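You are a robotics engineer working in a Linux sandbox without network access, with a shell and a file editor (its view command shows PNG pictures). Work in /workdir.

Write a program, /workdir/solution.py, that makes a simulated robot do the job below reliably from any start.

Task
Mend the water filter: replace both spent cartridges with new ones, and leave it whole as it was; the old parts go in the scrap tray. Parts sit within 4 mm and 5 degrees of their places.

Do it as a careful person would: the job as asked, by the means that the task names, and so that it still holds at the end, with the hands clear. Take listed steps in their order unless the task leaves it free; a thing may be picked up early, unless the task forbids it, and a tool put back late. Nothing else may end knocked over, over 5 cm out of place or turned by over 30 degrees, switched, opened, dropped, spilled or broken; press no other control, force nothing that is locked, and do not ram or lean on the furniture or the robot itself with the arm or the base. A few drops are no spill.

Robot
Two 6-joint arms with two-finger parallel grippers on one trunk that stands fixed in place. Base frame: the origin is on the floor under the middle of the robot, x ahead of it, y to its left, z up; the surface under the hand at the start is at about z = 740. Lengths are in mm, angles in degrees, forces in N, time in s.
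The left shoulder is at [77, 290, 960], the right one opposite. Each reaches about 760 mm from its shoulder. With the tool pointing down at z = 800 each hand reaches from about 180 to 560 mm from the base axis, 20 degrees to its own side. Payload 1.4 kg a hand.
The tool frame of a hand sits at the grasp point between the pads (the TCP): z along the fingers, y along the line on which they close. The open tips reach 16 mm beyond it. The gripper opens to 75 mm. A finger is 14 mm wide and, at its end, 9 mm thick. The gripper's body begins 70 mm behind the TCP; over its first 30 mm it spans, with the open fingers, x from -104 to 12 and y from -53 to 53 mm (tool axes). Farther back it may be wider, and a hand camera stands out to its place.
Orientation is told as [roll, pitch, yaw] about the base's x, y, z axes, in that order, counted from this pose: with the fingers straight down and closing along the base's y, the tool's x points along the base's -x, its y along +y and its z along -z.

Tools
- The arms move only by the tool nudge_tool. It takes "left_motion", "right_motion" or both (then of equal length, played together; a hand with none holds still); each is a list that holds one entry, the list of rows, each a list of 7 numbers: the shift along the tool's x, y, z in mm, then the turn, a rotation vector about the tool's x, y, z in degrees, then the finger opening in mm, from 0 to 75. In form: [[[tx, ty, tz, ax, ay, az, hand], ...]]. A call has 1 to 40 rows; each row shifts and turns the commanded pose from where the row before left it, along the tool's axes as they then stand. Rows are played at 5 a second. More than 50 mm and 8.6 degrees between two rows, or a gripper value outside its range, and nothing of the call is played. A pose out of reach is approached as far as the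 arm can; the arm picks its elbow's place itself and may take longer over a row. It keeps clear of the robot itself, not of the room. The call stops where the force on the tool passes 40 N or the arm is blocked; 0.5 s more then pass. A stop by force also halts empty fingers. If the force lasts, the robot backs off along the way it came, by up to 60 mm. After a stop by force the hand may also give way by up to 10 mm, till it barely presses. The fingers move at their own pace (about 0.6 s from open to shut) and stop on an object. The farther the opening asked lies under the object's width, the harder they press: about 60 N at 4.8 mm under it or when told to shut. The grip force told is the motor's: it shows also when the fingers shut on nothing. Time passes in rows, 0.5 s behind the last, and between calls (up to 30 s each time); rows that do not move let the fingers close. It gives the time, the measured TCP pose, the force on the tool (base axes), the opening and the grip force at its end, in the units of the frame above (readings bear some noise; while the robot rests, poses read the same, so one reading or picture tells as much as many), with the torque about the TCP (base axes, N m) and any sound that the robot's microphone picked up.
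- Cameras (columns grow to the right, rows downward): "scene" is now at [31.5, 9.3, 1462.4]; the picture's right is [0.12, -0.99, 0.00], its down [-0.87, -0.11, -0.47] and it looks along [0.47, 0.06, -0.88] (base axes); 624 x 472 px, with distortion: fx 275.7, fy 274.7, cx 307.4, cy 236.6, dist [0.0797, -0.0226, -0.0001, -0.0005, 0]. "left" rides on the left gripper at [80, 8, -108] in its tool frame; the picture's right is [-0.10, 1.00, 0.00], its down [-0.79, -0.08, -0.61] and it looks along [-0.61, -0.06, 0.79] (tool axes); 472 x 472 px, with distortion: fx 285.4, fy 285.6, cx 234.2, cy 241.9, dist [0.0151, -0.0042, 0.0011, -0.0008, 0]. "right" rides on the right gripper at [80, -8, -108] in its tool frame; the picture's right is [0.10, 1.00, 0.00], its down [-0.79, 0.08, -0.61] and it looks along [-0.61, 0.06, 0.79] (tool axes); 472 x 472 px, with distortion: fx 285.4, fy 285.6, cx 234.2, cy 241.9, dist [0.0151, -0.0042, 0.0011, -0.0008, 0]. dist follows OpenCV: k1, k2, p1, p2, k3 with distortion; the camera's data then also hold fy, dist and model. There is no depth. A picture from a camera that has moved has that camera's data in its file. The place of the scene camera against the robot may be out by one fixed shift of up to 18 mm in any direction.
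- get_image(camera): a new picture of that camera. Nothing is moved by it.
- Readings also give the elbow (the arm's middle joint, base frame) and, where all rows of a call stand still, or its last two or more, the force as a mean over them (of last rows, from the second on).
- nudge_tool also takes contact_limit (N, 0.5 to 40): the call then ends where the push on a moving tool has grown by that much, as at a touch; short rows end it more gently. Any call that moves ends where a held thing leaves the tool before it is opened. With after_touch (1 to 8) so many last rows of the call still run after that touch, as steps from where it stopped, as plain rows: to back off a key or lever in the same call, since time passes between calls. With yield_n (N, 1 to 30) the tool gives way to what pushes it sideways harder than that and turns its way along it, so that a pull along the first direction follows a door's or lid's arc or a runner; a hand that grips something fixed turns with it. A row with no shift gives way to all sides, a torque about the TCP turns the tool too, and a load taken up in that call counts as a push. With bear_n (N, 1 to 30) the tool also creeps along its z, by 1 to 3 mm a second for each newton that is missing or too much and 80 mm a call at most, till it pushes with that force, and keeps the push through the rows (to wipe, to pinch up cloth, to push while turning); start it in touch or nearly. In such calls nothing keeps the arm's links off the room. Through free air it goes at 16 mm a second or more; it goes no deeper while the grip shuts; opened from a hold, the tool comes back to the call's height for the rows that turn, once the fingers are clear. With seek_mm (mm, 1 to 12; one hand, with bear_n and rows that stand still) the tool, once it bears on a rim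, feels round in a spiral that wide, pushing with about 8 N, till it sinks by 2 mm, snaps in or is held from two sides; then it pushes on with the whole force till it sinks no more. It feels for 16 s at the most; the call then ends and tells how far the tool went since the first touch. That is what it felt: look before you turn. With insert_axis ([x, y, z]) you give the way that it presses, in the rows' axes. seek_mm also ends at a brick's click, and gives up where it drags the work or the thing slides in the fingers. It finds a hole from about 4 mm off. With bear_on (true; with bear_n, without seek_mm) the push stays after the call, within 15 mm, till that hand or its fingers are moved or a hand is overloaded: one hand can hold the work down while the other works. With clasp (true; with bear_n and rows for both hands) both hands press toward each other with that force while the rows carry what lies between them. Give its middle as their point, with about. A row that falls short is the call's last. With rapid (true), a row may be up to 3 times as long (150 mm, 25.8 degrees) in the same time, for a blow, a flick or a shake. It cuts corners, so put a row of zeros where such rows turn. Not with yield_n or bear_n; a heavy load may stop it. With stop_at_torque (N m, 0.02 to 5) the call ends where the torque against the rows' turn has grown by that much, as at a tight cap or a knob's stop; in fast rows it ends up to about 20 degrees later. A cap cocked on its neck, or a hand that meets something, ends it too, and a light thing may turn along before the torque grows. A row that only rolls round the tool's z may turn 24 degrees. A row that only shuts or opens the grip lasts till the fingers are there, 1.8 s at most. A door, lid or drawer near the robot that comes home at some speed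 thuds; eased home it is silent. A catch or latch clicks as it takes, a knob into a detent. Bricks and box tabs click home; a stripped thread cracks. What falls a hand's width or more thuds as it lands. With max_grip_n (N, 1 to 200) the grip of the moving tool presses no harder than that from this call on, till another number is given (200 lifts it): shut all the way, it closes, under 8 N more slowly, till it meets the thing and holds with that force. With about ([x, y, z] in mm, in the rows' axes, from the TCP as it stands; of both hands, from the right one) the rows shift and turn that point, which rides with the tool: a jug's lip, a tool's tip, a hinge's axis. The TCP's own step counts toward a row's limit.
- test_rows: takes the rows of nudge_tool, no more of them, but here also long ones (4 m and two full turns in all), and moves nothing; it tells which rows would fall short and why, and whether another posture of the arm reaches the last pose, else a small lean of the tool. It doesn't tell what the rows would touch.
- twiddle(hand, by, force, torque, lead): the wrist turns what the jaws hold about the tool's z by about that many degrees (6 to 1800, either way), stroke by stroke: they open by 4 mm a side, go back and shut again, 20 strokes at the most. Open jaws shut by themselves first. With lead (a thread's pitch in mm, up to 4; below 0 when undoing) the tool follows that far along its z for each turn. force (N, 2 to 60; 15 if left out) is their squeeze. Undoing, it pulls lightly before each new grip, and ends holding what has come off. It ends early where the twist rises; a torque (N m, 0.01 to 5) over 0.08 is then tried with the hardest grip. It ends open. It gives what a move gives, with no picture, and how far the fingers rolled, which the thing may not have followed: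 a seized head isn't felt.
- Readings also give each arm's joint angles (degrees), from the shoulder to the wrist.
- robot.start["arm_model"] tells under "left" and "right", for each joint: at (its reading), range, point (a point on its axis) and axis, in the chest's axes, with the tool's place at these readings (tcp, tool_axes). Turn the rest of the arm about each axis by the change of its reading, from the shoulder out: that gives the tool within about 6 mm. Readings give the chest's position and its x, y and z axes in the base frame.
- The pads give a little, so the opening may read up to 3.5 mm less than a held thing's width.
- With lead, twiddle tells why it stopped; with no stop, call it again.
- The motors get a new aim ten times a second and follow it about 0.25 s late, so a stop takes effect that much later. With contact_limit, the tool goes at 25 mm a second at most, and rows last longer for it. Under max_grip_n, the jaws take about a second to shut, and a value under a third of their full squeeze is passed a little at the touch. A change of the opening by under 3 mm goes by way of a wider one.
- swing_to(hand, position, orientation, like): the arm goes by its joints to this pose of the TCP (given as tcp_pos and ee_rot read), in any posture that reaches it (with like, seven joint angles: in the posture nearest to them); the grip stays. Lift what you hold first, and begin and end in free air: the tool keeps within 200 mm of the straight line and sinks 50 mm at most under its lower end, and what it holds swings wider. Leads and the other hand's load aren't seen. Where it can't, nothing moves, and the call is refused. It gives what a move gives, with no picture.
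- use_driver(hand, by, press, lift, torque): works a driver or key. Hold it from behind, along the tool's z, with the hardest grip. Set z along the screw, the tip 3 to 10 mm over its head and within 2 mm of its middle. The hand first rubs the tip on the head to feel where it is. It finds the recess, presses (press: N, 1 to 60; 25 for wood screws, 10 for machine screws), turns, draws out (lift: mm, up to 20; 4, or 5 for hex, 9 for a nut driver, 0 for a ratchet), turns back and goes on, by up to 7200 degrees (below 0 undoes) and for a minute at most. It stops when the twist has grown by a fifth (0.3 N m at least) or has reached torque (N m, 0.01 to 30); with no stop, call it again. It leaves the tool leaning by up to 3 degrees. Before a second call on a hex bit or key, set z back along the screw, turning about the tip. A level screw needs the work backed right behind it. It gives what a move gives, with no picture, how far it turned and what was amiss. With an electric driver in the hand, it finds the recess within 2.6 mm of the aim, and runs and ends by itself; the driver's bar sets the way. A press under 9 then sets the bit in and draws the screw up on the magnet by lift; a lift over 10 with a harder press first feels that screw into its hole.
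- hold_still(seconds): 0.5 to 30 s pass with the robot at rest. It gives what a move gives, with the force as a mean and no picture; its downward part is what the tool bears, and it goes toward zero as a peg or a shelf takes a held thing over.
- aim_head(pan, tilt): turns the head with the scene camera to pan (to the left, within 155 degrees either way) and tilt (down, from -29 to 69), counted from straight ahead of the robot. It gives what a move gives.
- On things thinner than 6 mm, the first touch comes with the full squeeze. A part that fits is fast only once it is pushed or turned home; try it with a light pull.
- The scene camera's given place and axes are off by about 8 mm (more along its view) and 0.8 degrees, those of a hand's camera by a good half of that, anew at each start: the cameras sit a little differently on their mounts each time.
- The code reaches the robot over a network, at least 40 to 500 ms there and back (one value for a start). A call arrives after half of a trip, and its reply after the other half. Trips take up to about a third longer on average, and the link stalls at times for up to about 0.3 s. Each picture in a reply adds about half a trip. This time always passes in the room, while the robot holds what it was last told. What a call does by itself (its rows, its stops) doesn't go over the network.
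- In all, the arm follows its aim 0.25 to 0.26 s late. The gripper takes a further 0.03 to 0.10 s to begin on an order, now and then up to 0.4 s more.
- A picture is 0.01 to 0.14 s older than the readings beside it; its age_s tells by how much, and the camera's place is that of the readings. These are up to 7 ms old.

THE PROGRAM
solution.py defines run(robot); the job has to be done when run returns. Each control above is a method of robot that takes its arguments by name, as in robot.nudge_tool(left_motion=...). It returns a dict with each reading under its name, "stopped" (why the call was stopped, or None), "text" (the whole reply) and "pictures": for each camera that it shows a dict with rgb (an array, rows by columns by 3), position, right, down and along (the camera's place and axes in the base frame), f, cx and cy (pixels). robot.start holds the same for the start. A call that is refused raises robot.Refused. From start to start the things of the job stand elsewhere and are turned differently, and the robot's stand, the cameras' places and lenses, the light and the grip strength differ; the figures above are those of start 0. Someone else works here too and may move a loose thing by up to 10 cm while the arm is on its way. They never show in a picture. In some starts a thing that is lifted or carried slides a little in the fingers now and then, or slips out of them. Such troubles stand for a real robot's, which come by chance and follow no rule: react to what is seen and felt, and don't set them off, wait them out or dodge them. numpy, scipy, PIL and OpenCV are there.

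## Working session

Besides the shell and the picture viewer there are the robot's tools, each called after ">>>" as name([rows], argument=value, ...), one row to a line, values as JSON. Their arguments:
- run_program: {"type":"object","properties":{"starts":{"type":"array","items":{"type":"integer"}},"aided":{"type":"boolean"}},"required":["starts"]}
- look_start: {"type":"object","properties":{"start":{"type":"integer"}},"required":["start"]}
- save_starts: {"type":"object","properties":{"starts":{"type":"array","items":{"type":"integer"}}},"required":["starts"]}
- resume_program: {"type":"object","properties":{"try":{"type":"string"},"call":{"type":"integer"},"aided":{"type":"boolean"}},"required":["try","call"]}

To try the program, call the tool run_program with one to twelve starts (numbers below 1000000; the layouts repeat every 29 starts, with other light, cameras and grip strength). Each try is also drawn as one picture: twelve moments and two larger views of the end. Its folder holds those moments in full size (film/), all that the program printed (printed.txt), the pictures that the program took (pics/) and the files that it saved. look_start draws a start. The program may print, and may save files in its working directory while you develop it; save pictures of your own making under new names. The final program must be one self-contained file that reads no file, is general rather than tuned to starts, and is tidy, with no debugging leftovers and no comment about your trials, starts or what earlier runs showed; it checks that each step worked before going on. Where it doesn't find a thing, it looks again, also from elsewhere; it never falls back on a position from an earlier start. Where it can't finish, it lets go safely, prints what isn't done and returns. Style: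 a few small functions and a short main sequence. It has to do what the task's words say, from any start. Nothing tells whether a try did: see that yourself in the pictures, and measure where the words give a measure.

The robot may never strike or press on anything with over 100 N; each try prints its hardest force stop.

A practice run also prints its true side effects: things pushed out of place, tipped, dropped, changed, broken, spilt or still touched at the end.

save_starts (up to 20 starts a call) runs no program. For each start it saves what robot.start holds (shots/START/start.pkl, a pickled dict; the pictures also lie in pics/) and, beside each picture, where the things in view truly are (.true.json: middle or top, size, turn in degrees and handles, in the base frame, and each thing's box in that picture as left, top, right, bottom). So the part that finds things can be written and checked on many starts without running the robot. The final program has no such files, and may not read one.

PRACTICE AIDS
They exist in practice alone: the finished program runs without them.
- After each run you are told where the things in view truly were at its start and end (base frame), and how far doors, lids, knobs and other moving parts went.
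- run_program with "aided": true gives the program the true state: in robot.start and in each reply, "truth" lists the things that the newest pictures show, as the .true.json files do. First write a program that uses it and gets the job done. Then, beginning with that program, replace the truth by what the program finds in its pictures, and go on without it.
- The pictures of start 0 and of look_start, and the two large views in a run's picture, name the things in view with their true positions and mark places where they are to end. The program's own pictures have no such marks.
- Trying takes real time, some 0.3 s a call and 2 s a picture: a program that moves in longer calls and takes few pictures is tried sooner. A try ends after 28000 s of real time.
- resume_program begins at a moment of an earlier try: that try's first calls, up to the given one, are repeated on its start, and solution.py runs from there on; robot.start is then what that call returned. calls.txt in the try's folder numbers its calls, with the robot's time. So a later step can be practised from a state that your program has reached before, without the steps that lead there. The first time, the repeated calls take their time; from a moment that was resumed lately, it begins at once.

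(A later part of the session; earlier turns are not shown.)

View /workdir/v/a.png

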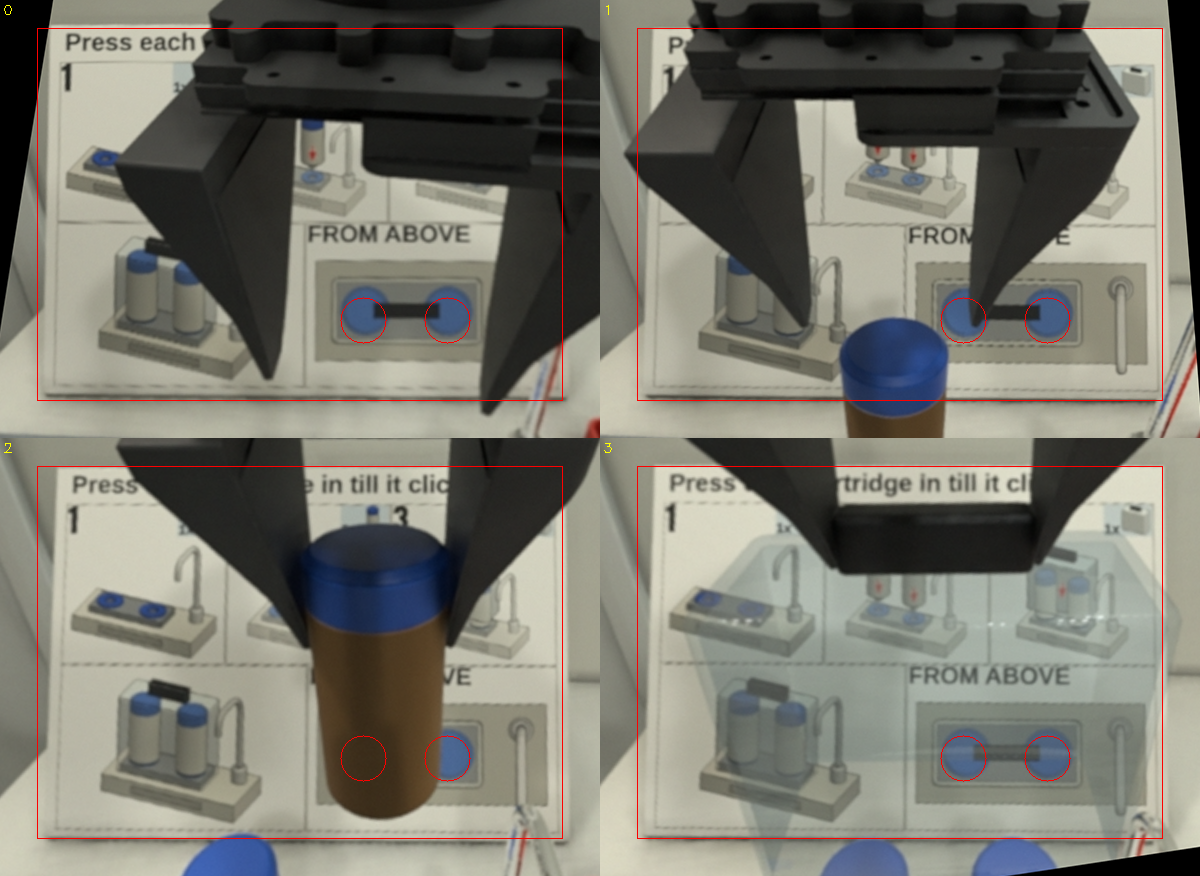

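```bash
cd /workdir && ls && cat build.sh && cat src/p1.py
```

```text
__pycache__
an1.py
an2.py
an3.py
an4.py
an5.py
ba.py
ba2.pkl
ba2.py
bird.py
build.sh
ctl.py
dev.py
kin.py
lib.py
mont.py
pics
rp1.py
rp2.py
runs
shots
show_truth.py
solution.py
src
start0
v
vis.py
cat src/p[0-9]*.py > lib.py
"""Replace the two spent cartridges of the water filter and put its hood back.

The hand cameras fit outline models of the parts; one Kalman filter turns these
fits into the places of the parts and into a calibration of the two arms.
Lengths are in mm, angles in degrees, forces in N; poses are 4 x 4 matrices.
"""
import itertools

import cv2
import numpy as np
from numpy.linalg import inv, norm
from scipy.spatial.transform import Rotation

TABLE = 740.0
UP = np.array([0.0, 0.0, 1.0])
SIDES = {"left": 1, "right": -1}


class Trouble(Exception):
    """A step did not work."""


# ---------------------------------------------------------------- geometry

def turn(x=0.0, y=0.0, z=0.0):
    """The pose that turns by this rotation vector."""
    pose = np.eye(4)
    pose[:3, :3] = cv2.Rodrigues(np.radians([x, y, z]))[0]
    return pose


def shift(x=0.0, y=0.0, z=0.0):
    pose = np.eye(4)
    pose[:3, 3] = x, y, z
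    return pose


def from_six(six):
    return shift(*six[:3]) @ turn(*six[3:])


def to_six(pose):
    """The shift and the rotation vector of a pose."""
    return np.r_[pose[:3, 3], np.degrees(cv2.Rodrigues(pose[:3, :3].copy())[0].ravel())]


def apply(pose, points):
    return np.asarray(points) @ pose[:3, :3].T + pose[:3, 3]


def bearing(vector):
    return np.degrees(np.arctan2(vector[1], vector[0]))


def lean(pose):
    """The angle between a pose's z axis and the vertical."""
    return np.degrees(np.arccos(np.clip(pose[2, 2], -1, 1)))


def between(start, end, step=35.0, angle=6.0):
    """Poses along the straight way from start to end, without the start."""
    way, spin = end[:3, 3] - start[:3, 3], to_six(inv(start) @ end)[3:]
    count = int(max(1, np.ceil(norm(way) / step), np.ceil(norm(spin) / angle)))
    return [shift(*way * k / count) @ start @ turn(*spin * k / count) for k in range(1, count + 1)]


# -------------------------------------------------------------- kinematics

DOWN = np.diag([-1.0, 1.0, -1.0, 1.0])
WRIST = np.array([-44.0, 0.0, -166.3])
LOWEST = np.array([-148.0, -88.0, 30.0, -88.0, 2.0, -118.0])
HIGHEST = np.array([173.0, 118.0, 175.0, 88.0, 178.0, 118.0])


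def tool_at(point, heading, tilt):
    """A tool pose with level jaws whose fingers are tilted from straight down toward the heading."""
    return shift(*point) @ turn(z=heading) @ turn(y=-tilt) @ DOWN


def shoulder(side):
    return np.array([60.0, 300.0 * SIDES[side], 960.0])


def chain(side, q):
    """The tool's pose at these joint angles, and a point on and the axis of each joint."""
    sign = SIDES[side]
    links = [shoulder(side), (20, 0, 0), (0, 0, 264), (245, 0, 60), (0, 0, -74), (0, 0, 0)]
    axes = np.array([(0, 0, -sign), (0, 1, 0), (0, 1, 0), (0, 1, 0), (sign, 0, 0), (0, 0, sign)], float)
    pose, points = np.eye(4), []
    for k, angle in enumerate(q - np.array([0, 0, 90, 90, 90, 0])):
        pose = pose @ shift(*links[k]) @ turn(*axes[k] * angle)
        points.append(pose[:3, 3])
        axes[k] = pose[:3, :3] @ axes[k]
    return pose @ DOWN @ shift(*-WRIST), np.array(points), axes


def angles(side, pose):
    """The joint angles for a tool pose; beyond reach the elbow comes out straight."""
    sign = SIDES[side]
    x, y, z = apply(pose, WRIST) - shoulder(side)
    swing = bearing((x, y))
    local = turn(z=-swing) @ pose @ DOWN
    pitch = np.arctan2(local[0, 2], local[2, 2])
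    out, up = np.hypot(x, y) - 20 + 74 * np.sin(pitch), z + 74 * np.cos(pitch)
    upper, fore = 264.0, np.hypot(245, 60)
    bend = np.arccos(np.clip((out ** 2 + up ** 2 - upper ** 2 - fore ** 2) / (2 * upper * fore), -1, 1))
    lift = np.arctan2(out, up) - np.arctan2(fore * np.sin(bend), upper + fore * np.cos(bend))
    elbow = bend + np.arctan2(60, 245)
    aside, roll = np.arcsin(np.clip(-local[1, 2], -1, 1)), np.arctan2(local[1, 0], local[1, 1])
    return np.r_[-sign * swing, np.degrees([lift, elbow, pitch - lift - elbow + np.pi, np.pi / 2 + sign * aside, sign * roll])]


def levers(side, q, point):
    """The torque on each joint, in N m, for each N along x, y and z at a point of the tool."""
    pose, points, axes = chain(side, q)
    return np.cross(axes, apply(pose, point) - points) / 1000


def read_tool(reply, side):
    roll, pitch, yaw = reply[side + "_ee_rot"]
    return shift(*reply[side + "_tcp_pos"]) @ turn(z=yaw) @ turn(y=pitch) @ turn(x=roll) @ DOWN
```

```bash
cd /workdir && cat src/p2.py src/p3.py
```

```text
# ------------------------------------------------------------------ shapes
# A shape is a list of convex solids, the nearer ones first: (corners, colour).

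def lathe(*rings, x=0.0, count=40):
    around = (np.arange(count) + 0.5) * 2 * np.pi / count
    return np.vstack([np.c_[x + r * np.cos(around), r * np.sin(around), np.full(count, z)] for r, z in rings])


def slab(length, width, bottom, top, radius, x=0.0, taper=0.0):
    corners = lathe((radius - taper, bottom), (radius, top), count=16)
    corners[:, :2] += np.sign(corners[:, :2]) * (length / 2 - radius, width / 2 - radius) + (x, 0)
    return corners


def moved(pose, shape):
    return [(apply(pose, corners), colour) for corners, colour in shape]


def cartridge(colour):
    """Cap and body, from the tip of the spigot up."""
    return [(lathe((21.6, 92.1), (21.6, 106.7), (19.3, 109)), "blue"), (lathe((21.6, 16.3), (21.6, 92.1)), colour)]


def fingers(opening):
    """The parts of the fingers whose outlines a hand's own camera sees."""
    tip = [(8, 0, 13.8), (8, 2.2, 13.8), (0.8, 0, 15.6), (0.8, 1.2, 15.6), (-5.2, 0, 13.7),
           (8, 7.2, -13.7), (8, 1, -13.7), (-21, 0.5, -2.2)]
    flank = [(8, 9.1, -17.7), (8, 22.8, -50.7), (8, 12, -50.7), (8, 4, -17.7)]
    return [((np.array(part) + (0, opening / 2, 0)) * (1, side, 1), "dark") for part in (tip, flank) for side in (1, -1)]


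SOCKETS = [shift(37, 0, 30), shift(-37, 0, 30)]
HOOD_SEAT = shift(z=30)
HANDLE = [(slab(59, 13, 120.8, 138.2, 2), "dark")]
PLINTH = [(slab(127, 52, 30.2, 39.8, 2), "dark")]
TRAY = [(slab(141, 171, 0, 29, 13.5, taper=2.6), "red")]
HOLDER = [(slab(151, 71, 0, 5, 2), "dark")]

# ---------------------------------------------------------------- pictures

CONTRAST = {"blue": (-1, 0, 1), "red": (1, -1, 0), "brown": (1, 0, -1), "dark": (-0.33, -0.34, -0.33),
            "white": (0.33, 0.34, 0.33), "clear": (0.33, 0.34, 0.33)}


def camera_pose(picture):
    pose = shift(*picture["position"])
    pose[:3, :3] = Rotation.from_matrix(np.c_[picture["right"], picture["down"], picture["along"]]).as_matrix()
    return pose


class View:
    """A picture with its colours scaled so that the table is about 1, 1, 1."""

    def __init__(self, camera, picture):
        self.camera, self.picture = camera, picture
        self.told = camera_pose(picture)
        self.focal = np.array([picture["f"], picture.get("fy", picture["f"])])
        self.centre = np.array([picture["cx"], picture["cy"]])
        self.dist = np.array(picture.get("dist", np.zeros(5)), float)
        rgb = picture["rgb"].astype(np.float32)
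        light = rgb.mean(2)
        self.image = cv2.GaussianBlur(rgb / np.median(rgb[light >= np.percentile(light, 60)], 0), (0, 0), 0.7)
        self.hidden = np.zeros(light.shape, np.uint8)

    def project(self, points):
        """The pixels of points in the camera's frame."""
        flat = points[..., :2] / np.maximum(points[..., 2:], 5)
        square = np.minimum((flat ** 2).sum(-1, keepdims=True), 2.5)
        k1, k2, p1, p2 = self.dist[:4]
        skew = np.array([p2, p1])
        bent = flat * (1 + k1 * square + k2 * square ** 2 + 2 * (flat @ skew)[..., None]) + square * skew
        return bent * self.focal + self.centre

    def ray(self, pixel):
        lens = np.array([[self.focal[0], 0, self.centre[0]], [0, self.focal[1], self.centre[1]], [0, 0, 1]])
        ray = np.r_[cv2.undistortPoints(np.array([[pixel]], float), lens, self.dist).ravel(), 1]
        return ray / norm(ray)

    def sample(self, image, pixels, outside=None):
        """The image's values at an n x m array of pixels."""
        border = cv2.BORDER_REPLICATE if outside is None else cv2.BORDER_CONSTANT
        return cv2.remap(image, pixels.astype(np.float32), None, cv2.INTER_LINEAR, borderMode=border, borderValue=outside or 0)

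    def paint(self, mask, points):
        """Mark the outline of a convex solid, with a little rim, in a mask."""
        if points[:, 2].min() > 15:
            hull = cv2.convexHull(np.clip(self.project(points), -2000, 2000).round().astype(np.int32))
            cv2.fillConvexPoly(mask, hull, 1)
            cv2.polylines(mask, [hull], True, 1, 5)


def outline(view, pose, shape, hidden):
    """The visible outline of a shape posed in the camera's frame: points on it, normals and their solids."""
    hidden, found = hidden.copy(), [(np.zeros((0, 3)), np.zeros((0, 2)), np.zeros(0, int))]
    for index, (corners, colour) in enumerate(shape):
        points = apply(pose, corners)
        if points[:, 2].min() < 15:
            continue
        flat = points[:, :2] / points[:, 2:] * view.focal
        ring = cv2.convexHull(flat.astype(np.float32), returnPoints=False).ravel()
        ring = np.r_[ring, ring[0]]
        length = np.r_[0, np.cumsum(norm(np.diff(flat[ring], axis=0), axis=1))]
        along = np.arange(1, length[-1], max(3, length[-1] / 250))
        edge = np.searchsorted(length, along) - 1
        first, second = ring[edge], ring[edge + 1]
        part = (along - length[edge]) / (length[edge + 1] - length[edge])
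        part = part * points[first, 2] / (part * points[first, 2] + (1 - part) * points[second, 2])
        spots = corners[first] + (corners[second] - corners[first]) * part[:, None]
        normals = (flat[second] - flat[first])[:, ::-1] * (1, -1)
        free = view.sample(hidden, view.project(apply(pose, spots))[None], outside=1)[0] == 0
        found.append((spots[free], normals[free] / norm(normals[free], axis=1)[:, None], np.full(free.sum(), index)))
        if colour != "clear":
            view.paint(hidden, points)
    return [np.concatenate(column) for column in zip(*found)]


def edges(view, pixels, normals, colours, reach):
    """How far out along each normal the picture's edge of that colour lies, and how plain it is (0 to 1)."""
    steps = np.arange(-reach - 1, reach + 1.01, 0.5)
    profile = view.sample(view.image, pixels[:, None] + normals[:, None] * steps[:, None])
    profile = np.einsum("nsc,nc->ns", profile, np.array([CONTRAST[colour] for colour in colours]))
    slope = profile[:, :-2] - profile[:, 2:]
    slope = np.where(np.isin(colours, ("white", "clear"))[:, None], np.abs(slope), slope)
    before, here, after, steps = slope[:, :-2], slope[:, 1:-1], slope[:, 2:], steps[2:-2]
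    peaks = np.where((here >= before) & (here > after), here, 0)
    best = np.arange(len(pixels)), np.argmax(peaks * np.exp(-0.7 * (steps / reach) ** 2), 1)
    bend = np.minimum(before[best] - 2 * here[best] + after[best], -1e-6)
    offsets = steps[best[1]] + np.clip(0.25 * (before[best] - after[best]) / bend, -0.5, 0.5)
    return offsets, np.clip((peaks[best] - 0.008) / 0.025, 0, 1)


def fit(view, guess, shape, doubt, hidden, reaches=(6, 4, 2.5, 2)):
    """Snap a shape onto the picture's edges, from a guess with the covariance doubt.

    Gives the step from the guess, what the picture alone says of that step (information
    matrix and vector), and for each solid how many outline points showed and how many agree.
    """
    step, firm = np.zeros(6), inv(doubt + np.eye(6) * 1e-4)
    for reach in reaches:
        pose = guess @ from_six(step)
        spots, normals, solids = outline(view, pose, shape, hidden)
        if len(spots) < 12:
            return step, np.zeros((6, 6)), np.zeros(6), np.zeros(len(shape)), np.zeros(len(shape))
        pixels = view.project(apply(pose, spots))
        offsets, plain = edges(view, pixels, normals, [shape[k][1] for k in solids], reach)
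        tried = [view.project(apply(guess @ from_six(step + small), spots)) for small in np.eye(6) * 0.1]
        slopes = ((np.array(tried) - pixels) * normals).sum(-1).T * 10
        target = offsets + slopes @ step
        for width in (reach, 0.3 * reach, 0.3 * reach, 0.3 * reach):
            weights = plain / (1 + ((target - slopes @ step) / width) ** 2) / (0.5 * reach) ** 2
            information, vector = (slopes.T * weights) @ slopes, (slopes.T * weights) @ target
            step = np.linalg.solve(information + firm, vector)
    agree = (np.abs(target - slopes @ step) < 1) & (plain > 0.3)
    return step, information, vector, np.bincount(solids, minlength=len(shape)), np.bincount(solids, agree, len(shape))


# --------------------------------------------------------------------- map

class Map:
    """A Kalman filter over six numbers for each name: the errors of the arms and cameras, the poses of things."""

    def __init__(self, start):
        self.first, self.slot, self.carrier, self.mount = {}, {}, {}, {}
        self.mean, self.cov = np.zeros(0), np.zeros((0, 0))
        self.put("scene", (12, 12, 15, 0.8, 0.8, 0.8))
        for side in SIDES:
            self.mount[side] = inv(read_tool(start, side)) @ camera_pose(start["pictures"][side])
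            self.put(side + " camera", (3.5, 3.5, 6, 0.3, 0.3, 0.3))
            self.put(side + " foot", (5, 5, 3, 0.25, 0.25, 0.3), turn(y=-0.85))
            self.put(side + " joints", (0.4, 0.5, 0.6, 2, 2.5, 2))
            self.put(side + " sag", (0.01, 1, 1.5, 2.5, 4, 2), mean=(0, 0.3, 0.5, 2, 6, 0))
            self.put(side + " play", np.zeros(6))
            self.put(side + " fingers", np.zeros(6), carrier=side)

    def put(self, name, spread, pose=np.eye(4), carrier=None, mean=0):
        """Begin anew with a name; the pose of a carried thing counts from the tool."""
        if name not in self.slot:
            self.slot[name] = np.arange(6) + len(self.mean)
            self.mean, self.cov = np.pad(self.mean, (0, 6)), np.pad(self.cov, (0, 6))
        slot = self.slot[name]
        self.first[name], self.carrier[name], self.mean[slot] = pose, carrier, mean
        self.cov[slot], self.cov[:, slot] = 0, 0
        self.loosen(name, spread)

    def loosen(self, name, spread):
        self.cov[self.slot[name], self.slot[name]] += np.square(spread)

    def pose(self, name):
        return self.first[name] @ from_six(self.mean[self.slot[name]])

    def foot(self, side):
        return shift(*shoulder(side)) @ self.pose(side + " foot") @ shift(*-shoulder(side))

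    def joint_errors(self, side, q):
        droop = -levers(side, q, (-35, 0, -95))[:, 2]
        return self.mean[self.slot[side + " joints"]] + self.mean[self.slot[side + " sag"]] * droop

    def tool(self, side, q):
        """Where the tool truly is when the joints read q."""
        return self.foot(side) @ chain(side, q + self.joint_errors(side, q))[0]

    def reading(self, side, pose):
        """What the joints read when the tool truly is at this pose."""
        q = angles(side, inv(self.foot(side)) @ pose)
        return q - self.joint_errors(side, q)

    def eye(self, view, carrier=None):
        """The pose of a view's camera: in the room, or from the tool that carries it."""
        side = view.camera
        if side == "scene":
            return view.told @ self.pose("scene")
        mount = self.mount[side] @ self.pose(side + " camera")
        if carrier:
            return mount
        return self.tool(side, angles(side, view.told @ inv(self.mount[side]))) @ self.pose(side + " play") @ mount

    def expect(self, view, name):
        """The pose of a thing in a view, and how it changes with each number of the map."""
        def seen():
            return inv(self.eye(view, self.carrier[name])) @ self.pose(name)

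        pose, slopes = seen(), np.zeros((6, len(self.mean)))
        for key in self.slot:
            if key == name or key.startswith(view.camera):
                for index in self.slot[key]:
                    self.mean[index] += 0.05
                    slopes[:, index] = to_six(inv(pose) @ seen()) / 0.05
                    self.mean[index] -= 0.05
        return pose, slopes

    def learn(self, slopes, information, vector):
        """Take in a fit; it is never trusted beyond the small errors of the shapes."""
        soften = inv(np.eye(6) + information * np.square([0.25, 0.25, 0.25, 0.15, 0.15, 0.15]))
        gain = self.cov @ slopes.T @ inv(np.eye(6) + soften @ information @ slopes @ self.cov @ slopes.T) @ soften
        self.mean = self.mean + gain @ vector
        self.cov = self.cov - gain @ information @ slopes @ self.cov
        self.cov = (self.cov + self.cov.T) / 2
```

```bash
cd /workdir && cat src/p4.py dev.py solution.py mont.py; ls runs v | head -150
```

```text
# -------------------------------------------------------------------- arms

FRICTION = np.array([0.25, 1.0, 0.8, 0.8, 0.55, 0.55])
FINE = np.array([0.08, 0.1, 0.12, 0.2, 0.2, 0.3])
STIFFNESS = np.radians([80, 80, 80, 10, 10, 10])


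class Arm:
    """Moves a tool to true poses. Each joint's command leads its aim by what friction and load hold back."""

    def __init__(self, robot, world_map, side):
        self.robot, self.map, self.side = robot, world_map, side
        self.reply, self.opening, self.heard = robot.start, 75.0, ""
        self.command = read_tool(robot.start, side)
        self.lead = np.array([-FRICTION, FRICTION])

    def joints(self):
        return angles(self.side, read_tool(self.reply, self.side))

    def pose(self):
        return self.map.tool(self.side, self.joints())

    def width(self):
        return self.reply[self.side + "_width"]

    def send(self, aims, **options):
        """Command these joint angles one after the other."""
        rows = []
        for q in aims:
            for pose in between(self.command, chain(self.side, q)[0], 48, 8.4):
                rows.append([*to_six(inv(self.command) @ pose).tolist(), self.opening])
                self.command = pose
        for k in range(0, len(rows), 40):
            self.reply = self.robot.nudge_tool(**{self.side + "_motion": [rows[k:k + 40]]}, **options)
            self.heard += self.reply.get("heard", "")
            if self.reply["stopped"] or "out of reach" in self.reply["text"]:
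                self.command = read_tool(self.reply, self.side)
                raise Trouble(f"the {self.side} arm did not get through")

    def follow(self, goals, fine=1.0):
        """Pass through these joint readings and come to rest at the last; gives which way each joint went."""
        q, ways, aims = self.joints(), np.zeros(6), []
        for goal in goals:
            going = np.abs(goal - q) > FINE * fine
            ways, q = np.where(going, np.sign(goal - q), ways), np.where(going, goal, q)
            aims.append(goal + self.lead.mean(0) + ways * np.ptp(self.lead, axis=0) / 2)
        self.send(aims + aims[-1:] * 2 + [goals[-1] + self.lead.mean(0)])
        return ways

    def move(self, *poses, step=35.0):
        """Go in straight lines through these poses."""
        lines = zip((self.pose(),) + poses, poses)
        return self.follow([self.map.reading(self.side, pose) for line in lines for pose in between(*line, step)])

    def settle(self, pose, within=1.5, point=(0, 0, 0)):
        """Correct until a point of the tool is that near to where the pose has it; gives what is left."""
        goal = self.map.reading(self.side, pose)
        for tries_left in range(7, -1, -1):
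            miss = inv(pose) @ self.pose()
            left = max(norm((apply(self.pose(), point) - apply(pose, point)) * (1, 1, 0.5)), 1.5 * norm(to_six(miss)[3:]))
            if left < within or not tries_left:
                return left
            ways = self.follow([goal], within)
            self.lead += np.clip(goal - self.joints(), -0.6, 0.6) * np.where(ways == [[-1], [1]], 0.6, 0.3) * np.abs(ways)
            self.lead = np.clip(self.lead, FRICTION * [[-3.5], [-1.5]], FRICTION * [[1.5], [3.5]])

    def jaws(self, opening, force=200):
        self.opening = float(opening)
        self.send([angles(self.side, self.command)] * 3, max_grip_n=force)
import sys;sys.path.insert(0,'/workdir')
from lib import *
import pickle
np.set_printoptions(precision=1,suppress=True,linewidth=200)
class Rec:
    def __init__(s,robot,verbose=True): s.r=robot;s.start=robot.start;s.Refused=robot.Refused;s.log=[('start',{},robot.start)];s.truth={};s.verbose=verbose
    def __getattr__(s,n):
        def f(**k):
            r=getattr(s.r,n)(**k);s.log.append((n,k,r))
            ex={a:b for a,b in r.items() if a not in s.start and 'allow' not in a and 'mean' not in a and a not in('taken','truth','stops so far')}
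            if (r['stopped'] or ex) and s.verbose: print('   !!',len(s.log)-1,r['stopped'],ex)
            return r
        return f
    def save(s): pickle.dump(s.log,open('log.pkl','wb'))
def true_pose(t):
    n=t['name'];c=np.array(t['centre'])
    if n.endswith('cartridge'): return shift(*c-[0,0,54.5])
    if n=='filter hood': return shift(*c-[0,0,69.5])@turn(z=t['yaw'])
    return shift(c[0],c[1],740)@turn(z=t['yaw'])
def draw(view,items,scale=2):
    im=cv2.resize(view.picture['rgb'][...,::-1],None,fx=scale,fy=scale,interpolation=cv2.INTER_CUBIC)
    for pose,shape,hid in items:
        sp,n,so=outline(view,pose,shape,hid)
        if not len(sp): continue
        px=view.project(apply(pose,sp));off,w=edges(view,px,n,[shape[k][1] for k in so],2)
        for q,o,ww in zip(px,off,w): cv2.circle(im,tuple(((q+.5)*scale*16-8).astype(int)),12,(0,255,0) if ww>.3 and abs(o)<1 else (0,0,255),-1,cv2.LINE_AA,4)
    return im
def gripmask(m,view,w):
    inv_eye=inv(m.eye(view,view.camera))
    fing=np.array([(8,0,14),(8,2,14),(0,0,16),(-5,0,14),(8,23,-52),(8,23,-70),(8,2,-70),(-80,3,-62)],float)
    for s in(1,-1): view.paint(view.hidden,apply(inv_eye,(fing+(0,w/2,0))*(1,s,1)))
    view.hidden[350:]=1
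def see(m,view,name,shape,reaches=(6,4,2.5,2),hid=None,need=.5):
    hid=view.hidden if hid is None else hid
    Z,H=m.expect(view,name);step,L,v,n,a=fit(view,Z,shape,H@m.cov@H.T*4+np.diag([1,1,1,.2,.2,.2]),hid,reaches)
    ok=a.sum()>need*n.sum() and a.sum()>20
    if ok: m.learn(H,L,v)
    print('  see',view.camera,name,'ok' if ok else 'FAIL',step,a.astype(int),n)
    return (Z@from_six(step),shape,hid)
def snap(rob,m,arm):
    v=View(arm.side,rob.get_image(camera=arm.side)['pictures'][arm.side]);m.put(arm.side+' play',(.4,.4,.4,.12,.12,.12));return v
FULL=moved(HOOD_SEAT,HANDLE)+[s for k in(0,1) for S in SOCKETS for s in moved(S,cartridge('brown'))[k:k+1]]+PLINTH
WIDE=(25,18,12,8,5,3,2,2)
def boot(robot):
    rob=Rec(robot);m=Map(robot.start);A={h:Arm(rob,m,h) for h in SIDES};th=robot.start['truth']
    g=lambda n:[t for t in th if t['name']==n]
    m.put('filter',(.5,.5,.2,.1,.1,.5),inv(HOOD_SEAT)@true_pose(g('filter hood')[0]));m.put('tray',(.5,.5,.2,.1,.1,.5),true_pose(g('scrap tray')[0]))
    for h in SIDES:
        v=View(h,robot.start['pictures'][h]);see(m,v,h+' fingers',fingers(75),WIDE,need=.4)
    return rob,m,A,g
import sys;sys.path.insert(0,'/workdir')
from dev import *
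V=[(280,330,1030,0,8),(400,250,1030,-10,24),(300,130,1040,-40,10),(340,70,1040,25,16),(280,480,1030,30,8)]
def run(robot):
  rob=Rec(robot);m=Map(robot.start);A={h:Arm(rob,m,h) for h in SIDES}
  def go(a,k):
    s=SIDES[a.side];x,y,z,h,t=V[k];g=angles(a.side,tool_at((x,y*s,z),h*s,t));q=a.joints();n=int(np.abs(g-q).max()/5)+1
    a.follow([q+(g-q)*i/n for i in range(1,n+1)])
  try:
    go(A['right'],0)
    for h,ks in(('left',(0,1,2,3)),('right',(4,0,1,2,3))):
      for k in ks: go(A[h],k);rob.get_image(camera=h)
      if h=='left':go(A[h],0)
  finally: rob.save()
import sys,cv2,numpy as np
def mont(files,out,cols=3,scale=1.0,crop=None,labels=None):
    ims=[]
    for i,f in enumerate(files):
        im=cv2.imread(f) if isinstance(f,str) else f.copy()
        if crop: im=im[crop[1]:crop[3],crop[0]:crop[2]]
        im=cv2.resize(im,None,fx=scale,fy=scale,interpolation=cv2.INTER_CUBIC if scale>=1 else cv2.INTER_AREA)
        lab=labels[i] if labels else (f[-28:] if isinstance(f,str) else str(i))
        cv2.putText(im,lab,(3,14),0,0.45,(0,255,255),1)
        ims.append(im)
    h=max(i.shape[0] for i in ims); w=max(i.shape[1] for i in ims)
    rows=(len(ims)+cols-1)//cols
    M=np.zeros((rows*h,cols*w,3),np.uint8)
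    for k,im in enumerate(ims):
        M[k//cols*h:k//cols*h+im.shape[0],k%cols*w:k%cols*w+im.shape[1]]=im
    cv2.imwrite(out,M)
if __name__=='__main__':
    mont(sys.argv[4:],sys.argv[1],int(sys.argv[2]),float(sys.argv[3]))
runs:
003_start0
004_start16
004_start9
005_start10
005_start13
005_start24
006_start13
007_start9
008_start9
009_start9
010_start9
011_start13
011_start9
012_start13
012_start9
013_start13
013_start9
014_start0
014_start1
014_start18
014_start2
014_start20
014_start21
014_start22
014_start23
014_start25
014_start3
014_start5
014_start7

v:
a.png
b.png
```

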